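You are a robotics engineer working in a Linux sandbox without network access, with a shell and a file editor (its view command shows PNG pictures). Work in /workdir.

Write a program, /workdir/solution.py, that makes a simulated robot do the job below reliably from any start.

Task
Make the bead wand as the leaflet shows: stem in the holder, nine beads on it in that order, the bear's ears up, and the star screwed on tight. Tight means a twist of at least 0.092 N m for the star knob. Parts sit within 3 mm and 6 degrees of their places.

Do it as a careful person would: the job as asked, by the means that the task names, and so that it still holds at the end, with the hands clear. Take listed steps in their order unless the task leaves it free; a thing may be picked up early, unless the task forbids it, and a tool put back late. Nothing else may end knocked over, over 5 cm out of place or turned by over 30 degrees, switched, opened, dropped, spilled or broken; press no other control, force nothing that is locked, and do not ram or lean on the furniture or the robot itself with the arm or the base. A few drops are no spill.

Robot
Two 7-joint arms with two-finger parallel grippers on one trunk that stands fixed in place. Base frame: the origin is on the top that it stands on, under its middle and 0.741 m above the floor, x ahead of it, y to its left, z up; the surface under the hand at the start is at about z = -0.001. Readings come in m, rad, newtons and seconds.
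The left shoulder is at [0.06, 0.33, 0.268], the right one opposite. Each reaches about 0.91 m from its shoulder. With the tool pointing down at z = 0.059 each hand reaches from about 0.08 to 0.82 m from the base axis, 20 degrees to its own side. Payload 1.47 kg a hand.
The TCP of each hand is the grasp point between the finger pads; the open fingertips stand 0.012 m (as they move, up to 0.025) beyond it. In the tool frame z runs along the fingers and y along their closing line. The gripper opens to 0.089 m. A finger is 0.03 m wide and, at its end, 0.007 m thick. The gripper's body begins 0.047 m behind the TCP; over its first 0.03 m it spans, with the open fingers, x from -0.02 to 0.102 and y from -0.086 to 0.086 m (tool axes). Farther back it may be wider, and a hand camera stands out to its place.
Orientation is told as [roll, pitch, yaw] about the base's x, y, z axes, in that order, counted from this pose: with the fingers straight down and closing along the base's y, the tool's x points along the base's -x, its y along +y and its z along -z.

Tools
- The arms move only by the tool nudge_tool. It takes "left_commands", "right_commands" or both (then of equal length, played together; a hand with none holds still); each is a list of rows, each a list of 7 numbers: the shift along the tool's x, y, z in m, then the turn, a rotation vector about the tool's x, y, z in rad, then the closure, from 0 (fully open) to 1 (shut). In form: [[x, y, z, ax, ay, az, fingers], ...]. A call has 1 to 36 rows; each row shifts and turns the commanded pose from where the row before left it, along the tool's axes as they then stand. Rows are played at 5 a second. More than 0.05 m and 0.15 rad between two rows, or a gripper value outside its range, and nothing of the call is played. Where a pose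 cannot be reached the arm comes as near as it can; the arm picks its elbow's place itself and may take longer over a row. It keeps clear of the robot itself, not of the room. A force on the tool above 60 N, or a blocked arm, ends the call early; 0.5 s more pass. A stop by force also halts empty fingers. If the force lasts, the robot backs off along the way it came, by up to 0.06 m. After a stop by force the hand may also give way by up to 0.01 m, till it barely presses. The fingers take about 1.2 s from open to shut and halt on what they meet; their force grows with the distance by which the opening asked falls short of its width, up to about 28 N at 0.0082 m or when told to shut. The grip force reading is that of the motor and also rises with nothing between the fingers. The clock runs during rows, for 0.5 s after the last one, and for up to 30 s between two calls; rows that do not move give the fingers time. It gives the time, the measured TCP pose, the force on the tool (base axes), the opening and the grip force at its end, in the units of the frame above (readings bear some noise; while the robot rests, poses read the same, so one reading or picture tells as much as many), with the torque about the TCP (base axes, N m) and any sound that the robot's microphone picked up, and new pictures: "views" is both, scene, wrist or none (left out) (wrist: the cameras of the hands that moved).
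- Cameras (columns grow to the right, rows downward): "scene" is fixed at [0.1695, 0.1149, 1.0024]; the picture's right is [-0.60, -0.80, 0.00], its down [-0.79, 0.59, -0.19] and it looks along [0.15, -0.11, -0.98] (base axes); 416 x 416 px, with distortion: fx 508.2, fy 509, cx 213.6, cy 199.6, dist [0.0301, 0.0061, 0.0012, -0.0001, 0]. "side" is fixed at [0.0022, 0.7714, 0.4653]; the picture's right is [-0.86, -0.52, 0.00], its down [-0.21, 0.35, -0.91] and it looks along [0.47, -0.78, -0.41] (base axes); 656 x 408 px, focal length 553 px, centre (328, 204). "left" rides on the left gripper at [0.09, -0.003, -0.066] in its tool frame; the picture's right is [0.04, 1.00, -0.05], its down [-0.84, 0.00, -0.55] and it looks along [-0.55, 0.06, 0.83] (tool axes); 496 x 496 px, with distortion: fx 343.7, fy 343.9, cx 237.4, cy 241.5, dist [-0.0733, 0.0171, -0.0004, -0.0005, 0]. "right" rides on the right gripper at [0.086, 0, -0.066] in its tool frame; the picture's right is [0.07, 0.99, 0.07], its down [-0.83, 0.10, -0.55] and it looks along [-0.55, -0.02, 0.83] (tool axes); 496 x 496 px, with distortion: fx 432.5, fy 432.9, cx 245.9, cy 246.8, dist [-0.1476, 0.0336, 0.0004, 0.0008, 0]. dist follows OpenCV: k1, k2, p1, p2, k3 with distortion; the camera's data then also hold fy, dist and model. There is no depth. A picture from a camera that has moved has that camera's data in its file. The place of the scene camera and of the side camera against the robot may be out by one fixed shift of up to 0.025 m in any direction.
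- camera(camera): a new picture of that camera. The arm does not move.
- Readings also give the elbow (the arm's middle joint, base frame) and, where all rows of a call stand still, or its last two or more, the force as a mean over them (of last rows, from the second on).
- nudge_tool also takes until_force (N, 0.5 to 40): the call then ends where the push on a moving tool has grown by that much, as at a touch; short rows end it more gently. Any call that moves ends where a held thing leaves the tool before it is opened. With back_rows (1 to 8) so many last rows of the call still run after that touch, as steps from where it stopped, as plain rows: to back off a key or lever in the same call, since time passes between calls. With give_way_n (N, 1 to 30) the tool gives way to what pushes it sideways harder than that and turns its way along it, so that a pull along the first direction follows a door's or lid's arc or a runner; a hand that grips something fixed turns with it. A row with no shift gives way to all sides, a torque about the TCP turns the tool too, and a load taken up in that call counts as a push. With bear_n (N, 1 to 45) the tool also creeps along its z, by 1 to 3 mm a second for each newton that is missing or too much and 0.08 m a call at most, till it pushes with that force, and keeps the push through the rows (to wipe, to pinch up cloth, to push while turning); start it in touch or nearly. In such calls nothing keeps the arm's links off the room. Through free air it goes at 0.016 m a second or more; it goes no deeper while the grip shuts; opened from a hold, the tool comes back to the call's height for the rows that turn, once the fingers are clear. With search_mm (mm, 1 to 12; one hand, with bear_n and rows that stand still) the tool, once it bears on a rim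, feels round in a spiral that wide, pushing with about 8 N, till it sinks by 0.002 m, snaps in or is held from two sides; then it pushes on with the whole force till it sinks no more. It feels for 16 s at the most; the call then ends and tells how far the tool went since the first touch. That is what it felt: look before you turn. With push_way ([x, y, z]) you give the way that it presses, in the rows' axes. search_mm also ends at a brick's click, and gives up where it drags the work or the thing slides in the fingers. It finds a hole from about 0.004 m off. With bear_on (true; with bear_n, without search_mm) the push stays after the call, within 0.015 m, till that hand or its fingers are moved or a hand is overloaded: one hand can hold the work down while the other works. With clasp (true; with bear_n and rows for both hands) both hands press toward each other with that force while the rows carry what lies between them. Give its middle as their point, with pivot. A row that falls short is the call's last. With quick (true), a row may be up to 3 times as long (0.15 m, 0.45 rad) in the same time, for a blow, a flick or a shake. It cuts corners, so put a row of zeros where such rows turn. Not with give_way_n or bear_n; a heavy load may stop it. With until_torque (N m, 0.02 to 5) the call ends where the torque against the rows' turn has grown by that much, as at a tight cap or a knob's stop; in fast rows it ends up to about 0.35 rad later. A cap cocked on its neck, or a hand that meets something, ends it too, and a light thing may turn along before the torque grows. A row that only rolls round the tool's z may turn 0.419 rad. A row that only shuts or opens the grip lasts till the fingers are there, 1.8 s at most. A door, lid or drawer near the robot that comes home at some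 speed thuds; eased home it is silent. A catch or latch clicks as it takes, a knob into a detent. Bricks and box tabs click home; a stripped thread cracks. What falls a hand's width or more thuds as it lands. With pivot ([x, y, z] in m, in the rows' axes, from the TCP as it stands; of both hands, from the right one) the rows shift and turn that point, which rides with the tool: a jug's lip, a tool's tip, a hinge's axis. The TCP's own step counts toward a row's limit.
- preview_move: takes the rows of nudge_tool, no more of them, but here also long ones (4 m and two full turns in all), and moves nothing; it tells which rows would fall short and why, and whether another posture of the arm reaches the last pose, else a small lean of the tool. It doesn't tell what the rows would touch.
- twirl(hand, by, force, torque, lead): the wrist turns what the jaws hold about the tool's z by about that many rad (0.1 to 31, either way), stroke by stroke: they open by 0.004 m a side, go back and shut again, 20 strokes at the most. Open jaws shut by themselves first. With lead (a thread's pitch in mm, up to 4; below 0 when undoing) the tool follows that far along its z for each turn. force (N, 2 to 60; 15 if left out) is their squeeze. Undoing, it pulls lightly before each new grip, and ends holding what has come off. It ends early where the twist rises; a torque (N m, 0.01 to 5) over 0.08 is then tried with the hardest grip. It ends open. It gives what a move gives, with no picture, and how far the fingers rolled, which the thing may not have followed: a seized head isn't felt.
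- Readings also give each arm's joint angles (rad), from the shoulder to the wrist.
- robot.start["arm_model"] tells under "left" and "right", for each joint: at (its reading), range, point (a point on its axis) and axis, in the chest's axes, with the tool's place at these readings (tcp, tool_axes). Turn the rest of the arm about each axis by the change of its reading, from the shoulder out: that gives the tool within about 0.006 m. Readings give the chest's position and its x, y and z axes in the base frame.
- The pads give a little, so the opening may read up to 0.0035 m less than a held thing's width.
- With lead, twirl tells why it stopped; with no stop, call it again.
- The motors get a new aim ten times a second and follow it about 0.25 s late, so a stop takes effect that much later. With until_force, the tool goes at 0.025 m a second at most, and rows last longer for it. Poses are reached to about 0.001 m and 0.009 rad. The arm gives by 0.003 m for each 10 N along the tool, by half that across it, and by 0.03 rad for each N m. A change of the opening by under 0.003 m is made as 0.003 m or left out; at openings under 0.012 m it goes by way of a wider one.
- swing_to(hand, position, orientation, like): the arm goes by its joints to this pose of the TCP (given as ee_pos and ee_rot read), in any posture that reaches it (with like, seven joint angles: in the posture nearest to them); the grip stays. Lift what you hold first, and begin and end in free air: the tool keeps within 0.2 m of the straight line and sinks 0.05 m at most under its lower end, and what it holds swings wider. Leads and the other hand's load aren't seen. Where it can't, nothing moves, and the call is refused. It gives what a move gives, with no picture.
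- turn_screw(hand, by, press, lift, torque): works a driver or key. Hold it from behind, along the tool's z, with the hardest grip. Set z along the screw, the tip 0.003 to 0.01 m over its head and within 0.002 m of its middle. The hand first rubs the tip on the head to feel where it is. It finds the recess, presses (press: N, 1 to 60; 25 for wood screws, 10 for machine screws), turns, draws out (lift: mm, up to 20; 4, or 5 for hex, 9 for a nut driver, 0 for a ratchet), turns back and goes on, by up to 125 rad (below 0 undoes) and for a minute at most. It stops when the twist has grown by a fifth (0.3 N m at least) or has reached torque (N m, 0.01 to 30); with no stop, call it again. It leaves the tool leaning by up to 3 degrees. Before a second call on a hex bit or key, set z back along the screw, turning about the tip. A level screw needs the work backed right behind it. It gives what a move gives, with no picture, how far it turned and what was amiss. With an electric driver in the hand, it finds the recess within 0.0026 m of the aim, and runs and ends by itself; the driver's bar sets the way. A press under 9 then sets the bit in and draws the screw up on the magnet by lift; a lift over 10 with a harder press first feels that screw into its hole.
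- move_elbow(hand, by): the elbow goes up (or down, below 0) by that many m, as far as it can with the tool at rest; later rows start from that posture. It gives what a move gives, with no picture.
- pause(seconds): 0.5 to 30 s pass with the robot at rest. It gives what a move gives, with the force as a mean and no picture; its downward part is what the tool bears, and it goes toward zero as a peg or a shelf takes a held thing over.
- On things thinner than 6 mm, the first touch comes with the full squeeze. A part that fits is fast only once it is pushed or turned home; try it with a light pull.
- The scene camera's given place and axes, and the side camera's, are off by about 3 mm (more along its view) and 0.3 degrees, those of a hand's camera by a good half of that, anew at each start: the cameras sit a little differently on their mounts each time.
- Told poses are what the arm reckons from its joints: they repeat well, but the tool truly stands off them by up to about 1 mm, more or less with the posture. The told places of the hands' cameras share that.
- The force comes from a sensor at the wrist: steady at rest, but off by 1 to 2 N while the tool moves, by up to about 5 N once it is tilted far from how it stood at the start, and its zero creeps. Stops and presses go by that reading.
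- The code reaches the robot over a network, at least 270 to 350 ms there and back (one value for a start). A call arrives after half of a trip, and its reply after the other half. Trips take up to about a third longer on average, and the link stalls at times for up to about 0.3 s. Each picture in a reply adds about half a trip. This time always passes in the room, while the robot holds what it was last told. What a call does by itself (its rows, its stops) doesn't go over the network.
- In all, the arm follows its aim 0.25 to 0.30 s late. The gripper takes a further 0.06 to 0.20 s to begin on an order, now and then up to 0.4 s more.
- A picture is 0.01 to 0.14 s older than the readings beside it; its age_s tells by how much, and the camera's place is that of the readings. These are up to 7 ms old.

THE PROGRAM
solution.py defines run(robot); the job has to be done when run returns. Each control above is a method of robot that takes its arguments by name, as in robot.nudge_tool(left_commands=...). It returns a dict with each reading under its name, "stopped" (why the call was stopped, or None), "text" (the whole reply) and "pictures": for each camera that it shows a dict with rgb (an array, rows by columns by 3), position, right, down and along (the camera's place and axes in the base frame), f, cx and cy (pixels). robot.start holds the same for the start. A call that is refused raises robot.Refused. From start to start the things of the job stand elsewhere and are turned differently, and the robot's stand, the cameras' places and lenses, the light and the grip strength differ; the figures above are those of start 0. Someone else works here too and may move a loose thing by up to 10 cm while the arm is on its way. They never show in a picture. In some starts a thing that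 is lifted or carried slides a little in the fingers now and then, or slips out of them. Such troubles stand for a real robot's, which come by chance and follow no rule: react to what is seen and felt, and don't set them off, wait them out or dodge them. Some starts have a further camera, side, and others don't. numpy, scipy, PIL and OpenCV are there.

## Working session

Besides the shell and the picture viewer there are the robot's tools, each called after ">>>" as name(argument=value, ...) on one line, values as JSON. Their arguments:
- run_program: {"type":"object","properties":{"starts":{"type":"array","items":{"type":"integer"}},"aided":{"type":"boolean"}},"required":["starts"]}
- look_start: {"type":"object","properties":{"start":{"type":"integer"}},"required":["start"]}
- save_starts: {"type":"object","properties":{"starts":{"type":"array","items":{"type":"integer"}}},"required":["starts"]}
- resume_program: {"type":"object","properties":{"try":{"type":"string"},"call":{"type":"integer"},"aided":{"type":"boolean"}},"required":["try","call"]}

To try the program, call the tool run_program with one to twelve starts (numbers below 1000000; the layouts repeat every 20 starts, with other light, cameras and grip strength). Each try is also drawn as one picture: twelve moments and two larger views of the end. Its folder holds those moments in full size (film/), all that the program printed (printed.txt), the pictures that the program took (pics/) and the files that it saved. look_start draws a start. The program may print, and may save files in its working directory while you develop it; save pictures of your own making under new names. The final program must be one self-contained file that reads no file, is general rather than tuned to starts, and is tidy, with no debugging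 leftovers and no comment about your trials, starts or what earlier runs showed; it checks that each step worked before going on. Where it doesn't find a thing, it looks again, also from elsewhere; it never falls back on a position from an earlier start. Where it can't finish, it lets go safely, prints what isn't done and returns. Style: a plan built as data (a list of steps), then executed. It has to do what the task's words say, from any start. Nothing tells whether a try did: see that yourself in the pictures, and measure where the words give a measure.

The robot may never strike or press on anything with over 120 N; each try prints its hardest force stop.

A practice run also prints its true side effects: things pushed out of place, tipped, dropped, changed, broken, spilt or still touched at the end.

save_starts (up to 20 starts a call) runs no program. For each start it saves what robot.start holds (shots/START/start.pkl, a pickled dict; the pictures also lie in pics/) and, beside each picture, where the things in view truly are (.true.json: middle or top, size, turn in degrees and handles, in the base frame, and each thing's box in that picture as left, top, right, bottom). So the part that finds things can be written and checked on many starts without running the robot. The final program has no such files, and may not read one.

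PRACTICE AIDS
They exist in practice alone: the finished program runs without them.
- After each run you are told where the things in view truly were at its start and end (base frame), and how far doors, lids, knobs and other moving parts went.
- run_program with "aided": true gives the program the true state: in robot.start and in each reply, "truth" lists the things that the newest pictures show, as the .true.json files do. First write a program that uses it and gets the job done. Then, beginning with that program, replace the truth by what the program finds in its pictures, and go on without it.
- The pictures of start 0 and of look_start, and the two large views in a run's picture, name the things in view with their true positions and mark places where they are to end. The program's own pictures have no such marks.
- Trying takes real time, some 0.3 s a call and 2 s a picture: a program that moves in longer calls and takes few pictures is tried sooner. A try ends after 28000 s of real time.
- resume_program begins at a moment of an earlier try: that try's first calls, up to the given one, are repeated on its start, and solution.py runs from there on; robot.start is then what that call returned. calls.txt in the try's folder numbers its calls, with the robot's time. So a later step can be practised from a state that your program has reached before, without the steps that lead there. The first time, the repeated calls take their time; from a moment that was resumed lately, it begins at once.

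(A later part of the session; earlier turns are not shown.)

```bash
cd /workdir; cat src/70_job.py
```

```text
# ------------------------------------------------------------------------------------------------
# The work
# ------------------------------------------------------------------------------------------------

BEAD_LEAN = 0.8          # the camera looks down the bead's hole, and the rod has most room
LEANS = (1.1, 1.0, 0.9, 0.8, 0.7, 0.6, 0.5, 0.35, 0.2, 0.0, -0.2, -0.44, -0.58)
ELBOW_ROOM = 0.012       # by how much the fingers open wider than what they take
DETOUR = 20.0            # cost of a grasp after which the thing has to be put down again
STAR_GRIP = 0.009        # how far below the standing star's middle the fingers end
STAR_WIDTH = 1.9 * STAR_RADIUS
STAR_CROSSWISE = (0.31 * STAR_RADIUS, STAR_WIDTH)  # grips on the lying star: where along its axis, and how wide
STAR_LENGTHWISE = ((STAR_RADIUS - STAR_CENTRE) / 2, STAR_RADIUS + STAR_CENTRE)
TIGHT_TWIST = 0.092      # N m
AIMED_TWIST = 0.14
SOCKET_PLAY = 0.24       # how far the hand winds up and the stem turns in its socket under that twist
WAND = ("holder", "stack", "rod", "star")


def pinch(centre, axes, floor, width):
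    """The pose with these axes in which the pads hold a point, with the fingers' lowest corner at `floor`."""
    rise, depth = axes[2, 0] + 1e-9, centre[2] - floor
    x = -np.sign(rise) * max(0.0, FINGER_HALF_WIDTH - (depth + 0.0015) / (2 * abs(rise)))
    corner_x, corner_z = -np.sign(rise) * (FINGER_HALF_WIDTH - FINGER_CORNER), fingertip(width) - FINGER_CORNER
    z = corner_z - (FINGER_CORNER - depth - rise * (corner_x - x)) / axes[2, 2]
    return pose_with((x, 0, z), centre, axes)


def upright_lean(axis):
    """The lean of the tool at which a direction, given in the tool's axes, points up."""
    return np.arctan2(axis[0], -axis[2])


def lean_to_put_down(shape, lean, axis):
    """The lean at which a thing taken at `lean` is put down aside: the bear as upright as the table allows."""
    leans = [other for other in LEANS if other >= -0.2] if shape is BEAR and lean > 0.3 else [lean]
    return min(leans, key=lambda other: abs(wrap(other - upright_lean(axis))))


@dataclass
class Held:
    """A thing in a hand: its frame in the tool's axes, its width there, and the way it was taken by."""
    hand: str
    thing: Thing
    hold: Pose
    width: float
    way: Way


class Job:
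    """The steps of the job. Each leaves the hands in free air, whether it works or not."""

    def __init__(self, robot):
        self.body = Body(robot)
        self.bench = Bench(self.body)
        self.room = self.body.room
        self.order = []
        self.held = None
        self.table_felt = False

    def read_leaflet(self):
        self.order = self.bench.read_leaflet()

    def clear_hands(self):
        for hand in HANDS:
            self.body.park(hand)

    # Handling of any part

    def feel(self, hand, goal, force=3.0, step=0.0015):
        """Moves gently toward a pose, and tells how far above it the hand ended."""
        self.body.glide(hand, goal, step, until_force=force)
        return self.body.pose(hand).p[2] - goal.p[2]

    def close_on(self, way, thing, width, balls):
        """Shuts the fingers on a thing of about this width, whose bulk is given by balls in its own axes."""
        body, hand = self.body, way.hand
        body.grip(hand, 0)
        if abs(body.opening(hand) - width) > 0.004:
            body.grip(hand, way.opening)
            raise Trouble(f"the fingers didn't close on the {thing.kind} part")
        hold = body.pose(hand).inverse() @ thing.frame
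        self.held = Held(hand, thing, Pose(hold.p * (1, 0, 1), hold.R), body.opening(hand), way)
        body.load[hand] = np.column_stack([hold.out(balls[:, :3]), balls[:, 3]])

    def check_grip(self):
        if self.body.opening(self.held.hand) < self.held.width - 0.004:
            raise Trouble(f"the {self.held.thing.kind} part has slipped out of the fingers")

    def release(self):
        held, self.held = self.held, None
        self.body.load[held.hand] = np.zeros((0, 4))
        self.body.grip(held.hand, held.way.opening)

    def set_down(self, way):
        """Lowers the held thing from the way's first pose till it rests, and lets go of it."""
        free, down = way.poses[0], way.poses[-1]
        try:
            self.body.move(way.hand, down.shifted(UP * 0.025))
            self.feel(way.hand, down.shifted(-UP * 0.003), 2.0, 0.0012)
            self.release()
            self.body.move(way.hand, down.shifted(UP * 0.025))
        finally:
            self.body.glide(way.hand, free)

    def let_go(self):
        """Puts what is still in the fingers back where it came from, or else on whatever is below."""
        held, body = self.held, self.body
        if held is None:
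            return
        if body.opening(held.hand) < 0.003:
            return self.release()
        try:
            self.set_down(body.begin([Way(held.hand, held.way.poses, held.width)], "put it back", REST))
            if held.thing.kind != "stem":
                self.bench.add(held.thing)
        except Trouble:
            if self.held:
                here = body.aim[held.hand]
                self.feel(held.hand, here.shifted(UP * (self.room.table - here.p[2])), 2.0, 0.002)
                self.release()
                body.glide(held.hand, here)

    def pinches(self, thing):
        """The poses in which the pads would hold a bead or the star as it lies, each with its width between them."""
        shape, scale, floor = thing.shape, self.bench.scale, self.room.table + 0.0012
        centre, width, leans = thing.place, 2 * shape.half_width * scale, LEANS
        if abs(thing.axis[2]) > 0.95:
            yaws = bearing(thing.frame.R[:, 0]) + bearings({CUBE: 4, STAR: 2}.get(shape, 24))
            grips = [(yaw, centre, width) for yaw in yaws]
            if shape is STAR:
                floor, leans = centre[2] - STAR_GRIP * scale, [0.0]
        elif shape is STAR:
            grips = [(bearing(thing.axis) + yaw, thing.frame.out(UP * at * scale), span * scale)
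                     for yaw, (at, span) in zip(bearings(4), [STAR_CROSSWISE, STAR_LENGTHWISE] * 2)]
        else:
            grips = [(bearing(thing.axis) + yaw, centre, width) for yaw in bearings(4 if shape is CUBE else 2)]
        for (yaw, centre, width), lean in itertools.product(grips, leans):
            yield pinch(centre, attitude(yaw, lean), floor, width), width

    def grasps(self, thing):
        """The ways to take a bead or the star; each notes the effort that it leaves to be made."""
        ways = []
        for grasp, width in self.pinches(thing):
            axis = thing.axis @ grasp.R
            later, lean = upright_lean(axis), upright_lean(grasp.R[2])
            if thing.shape is STAR:
                effort, direct = 0.0, -0.75 < later < 1.15
            else:
                later = wrap(later - BEAD_LEAN, 2 * np.pi if thing.shape is BEAR else np.pi)
                effort, direct = 8 * abs(later), -0.65 < later < 0.47
            if abs(axis[1]) > 0.5 or not direct:
                tilt = abs(wrap(lean_to_put_down(thing.shape, lean, axis) - upright_lean(axis)))
                effort = DETOUR + abs(lean - 0.3) + 5 * tilt * (thing.shape is BEAR)
            back = np.cross(grasp.R[:, 1], UP)
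            for hand, (rank, ahead) in itertools.product(HANDS, enumerate((0.02 * (lean > 0.4), 0.06 * np.sin(lean)))):
                poses = [grasp.shifted(UP * 0.045 + back * ahead), grasp.shifted(UP * 0.025), grasp]
                ways.append(Way(hand, poses, width + ELBOW_ROOM, effort + 2 * rank, effort))
        return ways

    def take(self, thing):
        body, bench, kind = self.body, self.bench, thing.kind
        way = body.begin(self.grasps(thing), f"the {kind} part", [thing])
        seen = bench.confirm(bench.shoot(way.hand), thing)
        grasp = seen.frame @ thing.frame.inverse() @ way.poses[-1]
        try:
            body.move(way.hand, grasp.shifted(UP * 0.025))
            if not self.table_felt:
                seen = self.feel_table(way.hand, grasp, seen)
            elif self.feel(way.hand, grasp, 3.0, 0.002) > 0.003:
                raise Trouble(f"the fingers met something beside the {kind} part")
            self.close_on(way, seen, way.opening - ELBOW_ROOM, np.array([[0, 0, 0, seen.shape.reach * bench.scale]]))
            del self.room.small[thing]
        finally:
            body.glide(way.hand, grasp.shifted(UP * 0.025))
            body.glide(way.hand, way.poses[0])
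        self.check_grip()
        return self.held

    def feel_table(self, hand, grasp, thing):
        """Lets the fingertips touch the table beside a thing, and corrects the height of both."""
        higher = self.feel(hand, grasp.shifted(-UP * 0.006), 2.5, 0.0012) - 0.006 + 0.0012
        if higher > 0.004:
            raise Trouble(f"the fingers met something beside the {thing.kind} part")
        self.table_felt = True
        self.room.table += higher
        return thing.at(thing.frame.shifted(UP * higher))

    def free_places(self, near):
        grid = itertools.product(np.arange(-0.24, 0.2, 0.02), np.arange(-0.4, 0.41, 0.02), [0])
        places = self.bench.frame.out(list(grid))
        places[:, 2] = self.room.table
        room = self.room
        small = np.min([thing.distance(places) for thing in room.things()], 0)
        tall = np.min([thing.distance(places) for thing in [*room.things(room.small), self.bench.whole_wand]], 0)
        merit = np.minimum(small, 0.08) + np.minimum(tall, 0.16) - 0.1 * norm(places - near)
        merit[(small < 0.04) | (places[:, 0] < 0.15)] = -np.inf
        for _ in range(5):
            if np.isfinite(merit.max()):
                best = places[merit.argmax()]
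                yield best
                merit[norm(places - best) < 0.07] = -np.inf

    def best_grasps(self, thing, effort=np.inf):
        """The costs of the ways to take a thing with less than this effort left, once the whole wand stands."""
        self.room.small["whole wand"] = self.bench.whole_wand
        ways = self.body.weigh([way for way in self.grasps(thing) if way.note < effort], [thing])
        del self.room.small["whole wand"]
        return [way.cost - way.note for way in ways]

    def turn_over(self, held):
        """Puts the held thing down at a free place: upright if the hand can turn it so, else as it lay."""
        shape, scale = held.thing.shape, self.bench.scale
        lean = lean_to_put_down(shape, upright_lean(held.way.poses[0].R[2]), held.hold.R[:, 2])
        if shape is STAR and held.way.note < DETOUR:
            lean = upright_lean(held.hold.R[:, 2])
        ways = []
        for (rank, place), yaw in itertools.product(enumerate(self.free_places(held.thing.place)), bearings(12)):
            axes = attitude(yaw, lean) @ held.hold.R
            frame = Pose(place - UP * scale * (np.vstack(shape.parts) @ axes[2]).min(), axes)
            down = frame @ held.hold.inverse()
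            ways.append(Way(held.hand, [down.shifted(UP * 0.05), down], held.width, 0.5 * rank, held.thing.at(frame)))
        less = max(DETOUR, held.way.note - 2)
        way = self.body.begin(ways, "a free place", [], lambda way: len(self.best_grasps(way.note, less)) > 1)
        self.set_down(way)
        self.bench.add(way.note)

    def make_room(self):
        """Moves aside the parts that lie so near the holder that the wand would bar the way to them."""
        bench = self.bench
        for rough in bench.things:
            if rough.kind in (*self.order, "star") and norm(rough.place - bench.frame.p) < 0.11:
                thing = bench.find(rough.kind, rough.place)
                if min(self.best_grasps(thing), default=np.inf) > 15:
                    self.turn_over(self.take(thing))

    def take_ready(self, kind):
        """Takes a part so that it can go on the rod, putting it down in between where one grasp won't do."""
        for _ in range(4):
            held = self.take(self.bench.find(kind))
            if held.thing.upright if kind == "star" else held.way.note < DETOUR:
                return held
            self.turn_over(held)
        raise Trouble(f"the {kind} part can't be turned upright")

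    # The stem

    def take_stem(self):
        body, bench, scale = self.body, self.bench, self.bench.scale
        thing = bench.find_stem()
        at = thing.frame.out(UP * 0.043 * scale)
        at[2] = max(at[2] - 0.005, self.room.table + FINGER_CORNER + 0.001)
        corner = (FINGER_HALF_WIDTH - FINGER_CORNER, 0, fingertip(0.014) - FINGER_CORNER)
        ways = []
        for hand, lean in itertools.product(HANDS, (-0.44, -0.36, -0.28)):
            grasp = pose_with(corner, at, attitude(bearing(-thing.axis), lean))
            ways.append(Way(hand, [grasp.shifted(UP * 0.05), grasp], 0.03, 10 * (lean + 0.44)))
        way = body.begin(ways, "the stem", REST)
        seen, found = fit_stem([bench.shoot(way.hand)], thing.frame, thing.hue, scale)
        if found < 0.55 or norm(seen.p - thing.place) > 0.008:
            raise Trouble("the stem is no longer where it was")
        seen = seen.shifted(thing.axis * (thing.axis @ (thing.place - seen.p)))
        grasp = seen @ thing.frame.inverse() @ way.poses[-1]
        try:
            body.move(way.hand, grasp.shifted(UP * 0.025))
            if self.feel(way.hand, grasp, 3.0, 0.002) > 0.004:
                raise Trouble("the fingers met something beside the stem")
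            self.close_on(way, thing.at(seen), 1.9 * HANDLE_RADIUS * scale,
                          chain(0 * UP, UP * STEM_LENGTH * scale, 0.006, 20))
            bench.stem = None
        finally:
            body.glide(way.hand, grasp.shifted(UP * 0.07))
        return self.held

    def measure_held_stem(self):
        held, scale = self.held, self.bench.scale
        self.check_grip()
        along = unit(held.hold.R[:, 2] * (1, 0, 1))
        by_flats = self.body.opening(held.hand) < 1.83 * HANDLE_RADIUS * scale
        held.hold = Pose(held.hold.p, np.column_stack([EY, np.cross(along, EY), along]) @ turn(UP * by_flats * np.pi / 6))
        hold, found = fit_held_stem(self.bench.shoot(held.hand), held.hold, held.thing.hue, scale)
        if found < 0.5:
            raise Trouble("the stem sits badly in the fingers")
        held.hold = hold

    def seat_stem(self):
        body, bench = self.body, self.bench
        held = self.take_stem()
        self.measure_held_stem()
        ways = []
        for angle in bearings(6):
            mouth = bench.socket @ Pose(np.zeros(3), turn(UP * angle))
            pose = mouth @ held.hold.inverse()
            poses = [pose.shifted(UP * 0.03), pose.shifted(-UP * 0.014), pose.shifted(-0.06 * pose.R[:, 2])]
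            ways.append(Way(held.hand, poses, held.width, note=mouth))
        way = body.begin(ways, "the holder", WAND)
        try:
            self.insert_stem(way.note)
        except Trouble:
            body.glide(held.hand, way.poses[0])
            raise
        self.release()
        try:
            body.move(held.hand, body.aim[held.hand].shifted(UP * 0.012))
            body.grip(held.hand, 0)
            self.feel(held.hand, body.aim[held.hand].shifted(-UP * 0.014), 8.0, 0.001)
        finally:
            body.grip(held.hand, 0.04)
            body.glide(held.hand, way.poses[-1])

    def insert_stem(self, mouth):
        body, held = self.body, self.held
        for _ in range(3):
            self.measure_held_stem()
            pose = mouth @ held.hold.inverse()
            deep = pose.shifted(-UP * 0.014)
            body.move(held.hand, pose.shifted(UP * 0.01))
            if self.feel(held.hand, deep, 4.0) > 0.003 and self.feel(held.hand, deep, 7.0) > 0.003:
                self.check_grip()
                body.play(held.hand, [np.zeros(6)] * 2, bear_n=6, search_mm=4, push_way=(-pose.R[2]).tolist())
            off = body.pose(held.hand).p - deep.p
            if off[2] < 0.003 and norm(level(off)) < 0.007:
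                return
            body.move(held.hand, body.aim[held.hand].shifted(UP * (0.04 - off[2])))
        raise Trouble("the stem doesn't go into the holder")

    # The beads

    def measure_held(self, picture):
        held = self.held
        self.check_grip()
        fit = fit_held_star if held.thing.shape is STAR else fit_held_bead
        hold = fit(picture, held.thing, held.hold, self.bench.scale)
        if hold is None:
            raise Trouble(f"the {held.thing.kind} part has shifted in the fingers")
        held.hold = hold

    def on_tip(self, tip, yaw):
        """The tool's pose when the held thing stands upright on the rod's tip."""
        frame = Pose(tip + UP * self.held.thing.shape.foot * self.bench.scale, turn(UP * yaw))
        return frame @ self.held.hold.inverse()

    def bring_to_rod(self, depth, later_poses):
        """Puts the held thing's hole over the rod, at least this deep, and gives the pose where it entered."""
        body, bench, held = self.body, self.bench, self.held
        self.measure_held(bench.shoot(held.hand))
        ways = []
        for yaw in bearings(16):
            pose = self.on_tip(bench.tip, yaw)
            back = -unit(level(pose.R[:, 0]))
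            poses = [pose.shifted(0.07 * back + 0.025 * UP), pose.shifted(0.03 * back + 0.015 * UP)]
            ways.append(Way(held.hand, poses + later_poses(pose), held.width, note=yaw))
        way = body.begin(ways, "the rod", WAND)
        for offset in [np.zeros(3)] * 2 + list(0.002 * heading(bearings(4))):
            pictures = []
            for pose in way.poses[:2]:
                body.move(held.hand, pose)
                pictures.append(bench.shoot(held.hand))
            self.measure_held(pictures[-1])
            entry = self.on_tip(bench.measure_tip(pictures) + offset, way.note)
            body.move(held.hand, entry.shifted(UP * 0.01))
            if self.feel(held.hand, entry.shifted(-UP * (depth + 0.006)), 2.5) < 0.006:
                return entry
            body.move(held.hand, entry.shifted(UP * 0.02))
        raise Trouble(f"the {held.thing.kind} part doesn't go on the rod")

    def travel_on_rod(self):
        """How far the hand can lower the bead: to just above the stack, or till the tip nears the gripper."""
        held = self.held
        depths = np.arange(0, self.bench.tip[2] - self.bench.stack_top[2] - 0.003, 0.001)
        tip = held.hold.out(UP * (depths[:, None] - held.thing.shape.foot * self.bench.scale))
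        balls = hand_balls(held.width)
        free = (norm(tip[:, None] - balls[:, :3]) - balls[:, 3]).min(1) > 0.006
        return depths[np.cumprod(free).astype(bool)].max(initial=0.0)

    def thread_bead(self, number):
        held = self.take_ready(self.order[number])
        if held.thing.shape is not BEAR and abs(wrap(upright_lean(held.hold.R[:, 2]) - BEAD_LEAN)) > np.pi / 2:
            held.hold = held.hold @ UPSIDE_DOWN
        entry = self.bring_to_rod(0.007, lambda pose: [pose.shifted(-UP * self.travel_on_rod())])
        try:
            self.feel(held.hand, entry.shifted(-UP * self.travel_on_rod()), 4.0, 0.004)
            self.release()
        finally:
            self.body.glide(held.hand, entry.shifted(UP * 0.02))

    def bead_sits(self, number):
        return self.bench.bead_sits(self.order[number])

    # The star

    def stroke(self, pose):
        """The poses of a half turn of the star."""
        return [pose.turned(-UP * angle, self.bench.tip) for angle in np.linspace(0, np.pi, 5)]

    def roll(self, hand, angle, rows, **options):
        """Turns the tool about its own axis, clockwise from above; tells why it stopped early, if it did."""
        return self.body.play(hand, [np.r_[0, 0, 0, UP * angle / rows]] * rows, **options)

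    def twist(self, hand):
        return self.body.reading[hand + "_wrist_torque"][2]

    def start_star(self):
        """The star is stood on its hub first, so that the fingers can take it from above by its faces."""
        held = self.take_ready("star")
        self.bring_to_rod(0.002, self.stroke)
        self.roll(held.hand, np.pi, 20, bear_n=3, until_torque=0.06)
        self.release()
        self.body.glide(held.hand, self.body.aim[held.hand].shifted(UP * 0.05))

    @contextlib.contextmanager
    def hand_at_star(self):
        """Brings open fingers round the star on the rod, and takes them away again afterwards."""
        body, star, ways = self.body, self.bench.star_on_rod(), []
        for hand, yaw in itertools.product(HANDS, bearing(star.frame.R[:, 0]) + bearings(2)):
            grasp = pinch(star.place, attitude(yaw), star.place[2] - STAR_GRIP * self.bench.scale, STAR_THICKNESS)
            ways.append(Way(hand, [grasp.shifted(UP * 0.055), *self.stroke(grasp)],
                            STAR_WIDTH * self.bench.scale + 0.014))
        way = body.begin(ways, "the star", WAND)
        try:
            body.move(way.hand, way.poses[1])
            yield way
        finally:
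            body.grip(way.hand, way.opening)
            body.glide(way.hand, body.aim[way.hand].shifted(UP * 0.06))

    def grip_star(self, hand):
        self.body.grip(hand, 0)
        if abs(self.body.opening(hand) - STAR_THICKNESS * self.bench.scale) > 0.002:
            raise Trouble("the fingers didn't close on the star's faces")

    def run_star_down(self, way):
        """Turns the star, half a turn at a time, till it begins to bind."""
        body, hand = self.body, way.hand
        for _ in range(22):
            self.grip_star(hand)
            if self.roll(hand, np.pi, 16, bear_n=2, until_torque=0.05):
                return
            body.grip(hand, way.opening)
            self.roll(hand, -np.pi, 8)
            body.aim[hand] = body.pose(hand)
            body.move(hand, way.poses[1])
        raise Trouble("the star turns without binding")

    def pull_star_tight(self, hand):
        """Turns the star on in small steps till the twist is enough, and before the stem jumps in its socket."""
        idle = []
        for _ in range(4):
            self.roll(hand, 0, 1)
            idle.append(self.twist(hand))
        self.grip_star(hand)
        twists, most = [0.0, 0.0], 0.0
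        for _ in range(55):
            self.roll(hand, 0.05, 1)
            twists.append(self.twist(hand) - np.mean(idle))
            most = max(most, np.mean(twists[-3:]))
            if most >= AIMED_TWIST or (most > TIGHT_TWIST and twists[-1] < 0.7 * most):
                break
        self.roll(hand, -SOCKET_PLAY, 5)
        if most < 1.2 * TIGHT_TWIST:
            raise Trouble(f"the star took a twist of only {most:.3f} N m")
        print(f"The star is tightened with {most:.3f} N m.")

    def tighten_star(self):
        with self.hand_at_star() as way:
            self.run_star_down(way)
        with self.hand_at_star() as way:
            self.pull_star_tight(way.hand)
```

```bash
cd /workdir; cat src/80_plan.py dev/hooks.py dev/main.py dev/ex11.py dev/dg.py dev/lg.py dev/sh.py dev/rp.py dev/ed.py
```

```text
# ------------------------------------------------------------------------------------------------
# The plan
# ------------------------------------------------------------------------------------------------

@dataclass
class Step:
    """Something to do, and a look that tells whether it is done; a step with none checks itself."""
    name: str
    action: object
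    check: object = None
    arguments: tuple = ()
    attempts: int = 7
    needed: bool = True


def make_plan(job):
    return [Step("read the leaflet", job.read_leaflet, attempts=2),
            Step("find the holder", job.bench.find_holder, attempts=3),
            Step("look over the bench", job.bench.survey),
            Step("make room round the holder", job.make_room, attempts=2, needed=False),
            Step("put the stem in the holder", job.seat_stem, job.bench.stem_stands),
            *(Step(f"thread bead {number + 1}", job.thread_bead, job.bead_sits, (number,))
              for number in range(len(BEAD_PANELS))),
            Step("start the star on its thread", job.start_star, job.bench.star_on_rod),
            Step("screw the star tight", job.tighten_star),
            Step("take the hands away", job.clear_hands)]


def attempt(name, action, *arguments):
    """Runs an action, and tells whether it went through."""
    try:
        return action(*arguments) is not False
    except Trouble as trouble:
        print(f"{name}: {trouble}")
        return False


def carry_out(job, step):
    for _ in range(step.attempts):
        done = attempt(step.name, step.action, *step.arguments)
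        if not done:
            job.body.shun_way()
            attempt("letting go", job.let_go)
        if attempt(step.name, step.check, *step.arguments) if step.check else done:
            return True
    return False


def run(robot):
    job = Job(robot)
    plan = make_plan(job)
    for index, step in enumerate(plan):
        if not carry_out(job, step) and step.needed:
            attempt("taking the hands away", job.clear_hands)
            print("Not done: " + "; ".join(rest.name for rest in plan[index:]))
            return
    print("The bead wand is finished.")

# ---- development hooks ----
import pickle, time
np.set_printoptions(precision=4,suppress=True,linewidth=170)
class Spy:
    def __init__(s,robot,verbose=True):
        s._r=robot;s.start=robot.start;s.Refused=robot.Refused;s.log=[];s.truth=list(robot.start.get('truth') or []);s.n=0;s.verbose=verbose;s.tag='';s.last={}
    def __getattr__(s,name):
        f=getattr(s._r,name)
        def g(**k):
            try: r=f(**k)
            except s.Refused as e:
                (name=='swing_to' or print('   !! refused',name,e));raise
            s.n+=1
            if r.get('truth'): s.truth=r['truth']
            s.last.update({a:b for a,b in r.items() if a not in('pictures','truth')})
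            s.log.append(dict(n=s.n,name=name,args=k,reply=r,tag=s.tag,last=dict(s.last)))
            extra=[l for l in r['text'].split('\n') if not l.startswith(('left_','right_','chest','time','taken','left joints allow','right joints allow','stops so far','hardest'))]
            if s.verbose and (extra or r['stopped']): print(f'   [{s.n}] {name}',' | '.join(extra)[:400])
            return r
        return g
    def save(s): pickle.dump(dict(start=s.start,log=s.log,fits=_fits),open('log.pkl','wb'))
_fits=[]
_fit_outlines=fit_outlines
def fit_outlines(views,place,guess,leeway,*a,**k):
    v,f=_fit_outlines(views,place,guess,leeway,*a,**k)
    import sys
    rec=dict(by=sys._getframe(1).f_code.co_name,values=v,guess=np.array(guess),found=f,views=[])
    for P,im,parts in views:
        rec['views'].append((float(P.rgb[::7,::7].sum()),[P.project(place(x).out(outline(P,place(x),parts)[0])) for x in (np.array(guess,float),v)]))
    _fits.append(rec);return v,f
_run=run;_carry=carry_out;_spy=None;_job=None;_notes=[]
def note(*a): _notes.append(f'[{_spy.n}] '+' '.join(str(x) for x in a))
def carry_out(job,step):
    global _job
    _job=job;_spy.tag=step.name;r=_carry(job,step);note('STEP',step.name,r,_spy.last.get('time'));return r
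def trace(cls,name,fmt):
    f=getattr(cls,name)
    def g(self,*a,**k):
        old=_spy.tag;_spy.tag=name
        try: r=f(self,*a,**k)
        finally: _spy.tag=old
        if fmt: note(name,fmt(self,a,r))
        return r
    setattr(cls,name,g)
def mm(v): return np.round(np.asarray(v)*1e3,1).tolist()
def true_near(p,word=''):
    T=[t for t in _spy.truth if word in t['name']]
    return min(T,key=lambda t:norm(t['centre']-p)) if T else None
def held_txt(J,a,r):
    h=J.held;F=J.body.pose(h.hand)@h.hold;c=F.out(UP*.1*J.bench.scale) if h.thing.kind=='stem' else F.p
    t=true_near(c,'stem' if h.thing.kind=='stem' else '')
    return f"{h.thing.kind} hold {mm(h.hold.p)} lean {np.degrees(upright_lean(h.hold.R[:,2])):.1f} found {_fits[-1]['found']:.2f} open {J.body.opening(h.hand)}"+(f" err {mm((c-t['centre'])@J.body.pose(h.hand).R)} tilt {np.degrees(np.arccos(np.clip(F.R[2,2],-1,1))):.0f} true {t['tilt']}" if t else '')
trace(Job,'measure_held',held_txt);trace(Job,'measure_held_stem',held_txt)
trace(Job,'take',lambda J,a,r:f"{a[0].kind} {r.hand} cost {r.way.cost:.1f} at {mm(r.thing.place)} axis {r.thing.axis.round(2)} hold {mm(r.hold.p)} w {r.width} table {J.room.table:.4f}")
trace(Job,'bring_to_rod',lambda J,a,r:mm(J.body.pose(J.held.hand).p-r.p));trace(Job,'pull_star_tight',lambda J,a,r:(r,[e['last'][a[0]+'_wrist_torque'][2] for e in _spy.log[-30:]]));trace(Bench,'star_on_rod',lambda B,a,r:r and (mm(r.place-B.tip),round(np.degrees(bearing(r.frame.R[:,0]))),[(t['centre'],t['yaw'],t['tilt']) for t in _spy.truth if 'star' in t['name'] or 'stem' in t['name']]));trace(Job,'turn_over',None);trace(Job,'insert_stem',None);trace(Job,'let_go',None)
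trace(Bench,'measure_tip',lambda B,a,r:f"{mm(r-B.tips[0])} n {len(B.tips)} last {mm(B.tips[-1]-B.tips[0])}")
trace(Bench,'find_holder',lambda B,a,r:f"{mm(B.socket.p)} scale {B.scale:.3f} table {B.room.table:.4f} found {_fits[-1]['found']:.2f}")
trace(Bench,'read_leaflet',lambda B,a,r:r);trace(Bench,'examine',lambda B,a,r:(a[0],r and (mm(r.place),r.axis.round(2).tolist())));trace(Bench,'bead_sits',lambda B,a,r:r)
trace(Bench,'stem_stands',lambda B,a,r:(r,mm(_fits[-1]['values']-_fits[-1]['guess']),round(_fits[-1]['found'],2)))
def run(robot):
    global _spy
    _spy=Spy(robot,verbose=False)
    try: _run(_spy)
    finally:
        for e in _spy.log:
            r=e['reply'];extra=[l for l in r['text'].split('\n') if not l.startswith(('left_','right_','chest','time','taken','left joints allow','right joints allow','stops so far','hardest'))]
            if extra: _notes.append(f"[{e['n']}]    ({e['tag']}) {e['name']} "+' | '.join(extra)[:220].replace('; the commanded pose now lies on the row\'s line, as far along as the tool got',''))
        _notes.sort(key=lambda l:int(l[1:l.index(']')]));open('notes.txt','w').write('\n'.join(_notes)+'\n');_spy.save()
import builtins
def print(*a):
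    builtins.print(*a)
    if _spy and 'The ' not in str(a): note('TROUBLE',*a)
_dropped=set()
def drop(job):
    b=job.body;held=job.held;h=held.hand;rng=np.random.default_rng(int(abs(b.pose(h).p.sum())*1e5))
    if held.thing.kind=='stem': ways=[Way(h,[Pose(p+UP*.07,attitude(y,-.3))],held.width,r+rng.uniform(0,3)) for r,p in enumerate(job.free_places(held.thing.place)) for y in bearings(12)]
    else: ways=[Way(h,[Pose(p+UP*.062,attitude(y,rng.uniform(-.6,-.3)))],held.width,r) for r,p in enumerate(job.free_places(held.thing.place)) for y in bearings(6)]
    b.begin(ways,'x');job.release();b.robot.pause(seconds=2);raise Trouble('(test drop)')
def dropping(name):
    f=getattr(Job,name)
    def g(self,*a):
        key=(self.held.thing.kind,round(self.room.small.get('stack',Post(UP,0)).top[2],3))
        if key not in _dropped: _dropped.add(key);drop(self)
        return f(self,*a)
    setattr(Job,name,g)
dropping('bring_to_rod');dropping('measure_held_stem')
import builtins
def print(*a):
    if '(test' not in str(a) and 'refused' not in str(a): builtins.print(*a)
    if _spy: note('TROUBLE',*a)
import sys,glob,re,numpy as np
for d in sorted(glob.glob('/workdir/runs/'+sys.argv[1]),key=lambda d:(d.split('_start')[0],int(d.split('start')[1]))):
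    print('==',d.split('/')[-1])
    for l in open(d+'/notes.txt'):
        l=l.strip().replace('np.float64','');show=False
        if 'measure_held' in l:
            m=re.search(r'found (\S+) open \S+ err (\[.*\]) tilt (\d+) true (\d+)',l)
            if m:
                e=np.array(eval(m[2]))+(0,0,4*(' star ' in l));show=float(m[1])<.65 or np.abs(e).max()>1.9 or abs(int(m[3])-int(m[4]))>2
        elif 'stopped' in l: show=not re.search(r'\((take|turn_over|put the stem in the holder)\).*force on the tool changed|torque grew',l)
        elif 'measure_tip' in l: show=np.abs(eval(re.search(r'tip (\[.*?\])',l)[1])[:2]).max()>1.6
        elif 'examine' in l: show='None' in l
        elif ' take ' in l and 'STEP' not in l: show=float(re.search(r'cost (\S+)',l)[1])%20>4.5
        elif 'STEP' in l or 'bead_sits' in l or 'stem_stands' in l: show='False' in l
        elif '    (' in l or 'TROUBLE' in l: show=True
        if show: print(' ',l.replace('the force on the tool changed by as much as was asked','force')[:170])
from common import *
import sys
L=runlog(sys.argv[1]);a,b=map(int,sys.argv[2].split('-'))
for e in L['log']:
    if a<=e['n']<=b:
        k=e['args'];r=e['last'];h=k.get('hand') or k.get('camera') or ('left' if 'left_commands' in k else 'right')
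        if h not in('left','right'): print(e['n'],e['name'],h);continue
        rows=np.array(k.get(h+'_commands',np.zeros((0,7))))
        what=e['name'][:6]+(f" {len(rows)}r {np.round(rows[:,:3].sum(0)*1e3,1).tolist()} {np.round(rows[:,3:6].sum(0),2).tolist() if np.abs(rows[:,3:6].sum(0)).max()>.01 else ''} c{rows[-1,6]:.2f}" if len(rows) else '')+' '+' '.join(f'{x}={v}' for x,v in k.items() if not isinstance(v,(list,str)))
        print(e['n'],h[0],what,'->',np.round(np.array(r[h+'_ee_pos'])*1e3,1).tolist(),r[h+'_ee_rot'],'o',r[h+'_opening'],'F',r[h+'_ft_force'],'T',r[h+'_wrist_torque'],'STOP' if e['reply']['stopped'] else '')
from common import *
import sys
# sh.py run ncols size [filter: call numbers or tags]
L=runlog(sys.argv[1]);n=int(sys.argv[2]);size=int(sys.argv[3]);sel=sys.argv[4:]
def ok(e):
    if not sel: return True
    for s in sel:
        if '-' in s and s[0].isdigit():
            a,b=s.split('-')
            if int(a)<=e['n']<=int(b): return True
        elif s==str(e['n']) or (not s.isdigit() and s in e['tag']): return True
P=[(e,c,p) for e,c,p in pics(L) if ok(e)]
def fit(im):
    k=size/max(im.shape[:2]);return cv2.resize(im,None,fx=k,fy=k,interpolation=cv2.INTER_AREA)
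sheet([fit(p['rgb']) for e,c,p in P],n,'/workdir/out/s.png',[f"{e['n']} {e['tag']}" for e,c,p in P])
print(len(P))
# replay a logged run with a given source up to a call; gives the namespace and the job
from common import *
import sys,types
class Halt(BaseException): pass
class Rep:
    class Refused(Exception): pass
    def __init__(s,L,upto): s.start=L['start'];s.log=L['log'];s.i=0;s.upto=upto
    def __getattr__(s,name):
        def g(**k):
            if s.i+1>=s.upto: raise Halt
            e=s.log[s.i]
            if name=='swing_to' and (e['name']!=name or np.abs(np.array(k['like'])-e['args']['like']).max()>1e-3): raise s.Refused()
            assert e['name']==name,(e['n'],name,e['name']);s.i+=1;return e['reply']
        return g
def replay(name,upto,source=None):
    m=types.ModuleType('sol');sys.modules['sol']=m;G=m.__dict__
    exec(source or src(),G);r=Rep(runlog(name),upto);jobs=[];mp=G['make_plan']
    G['make_plan']=lambda j:(jobs.append(j),mp(j))[1]
    try: G['run'](r)
    except Halt: pass
    return G,jobs[0]
def sub(f,a,b,n=1):
    p='/workdir/src/'+f;s=open(p).read();assert s.count(a)>=1,(f,a);assert n==0 or s.count(a)==n,(f,a,s.count(a));open(p,'w').write(s.replace(a,b))
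def cut(f,start,end,new):
    p='/workdir/src/'+f;s=open(p).read();i=s.index(start);j=s.index(end,i) if end else len(s);open(p,'w').write(s[:i]+new+s[j:])
```

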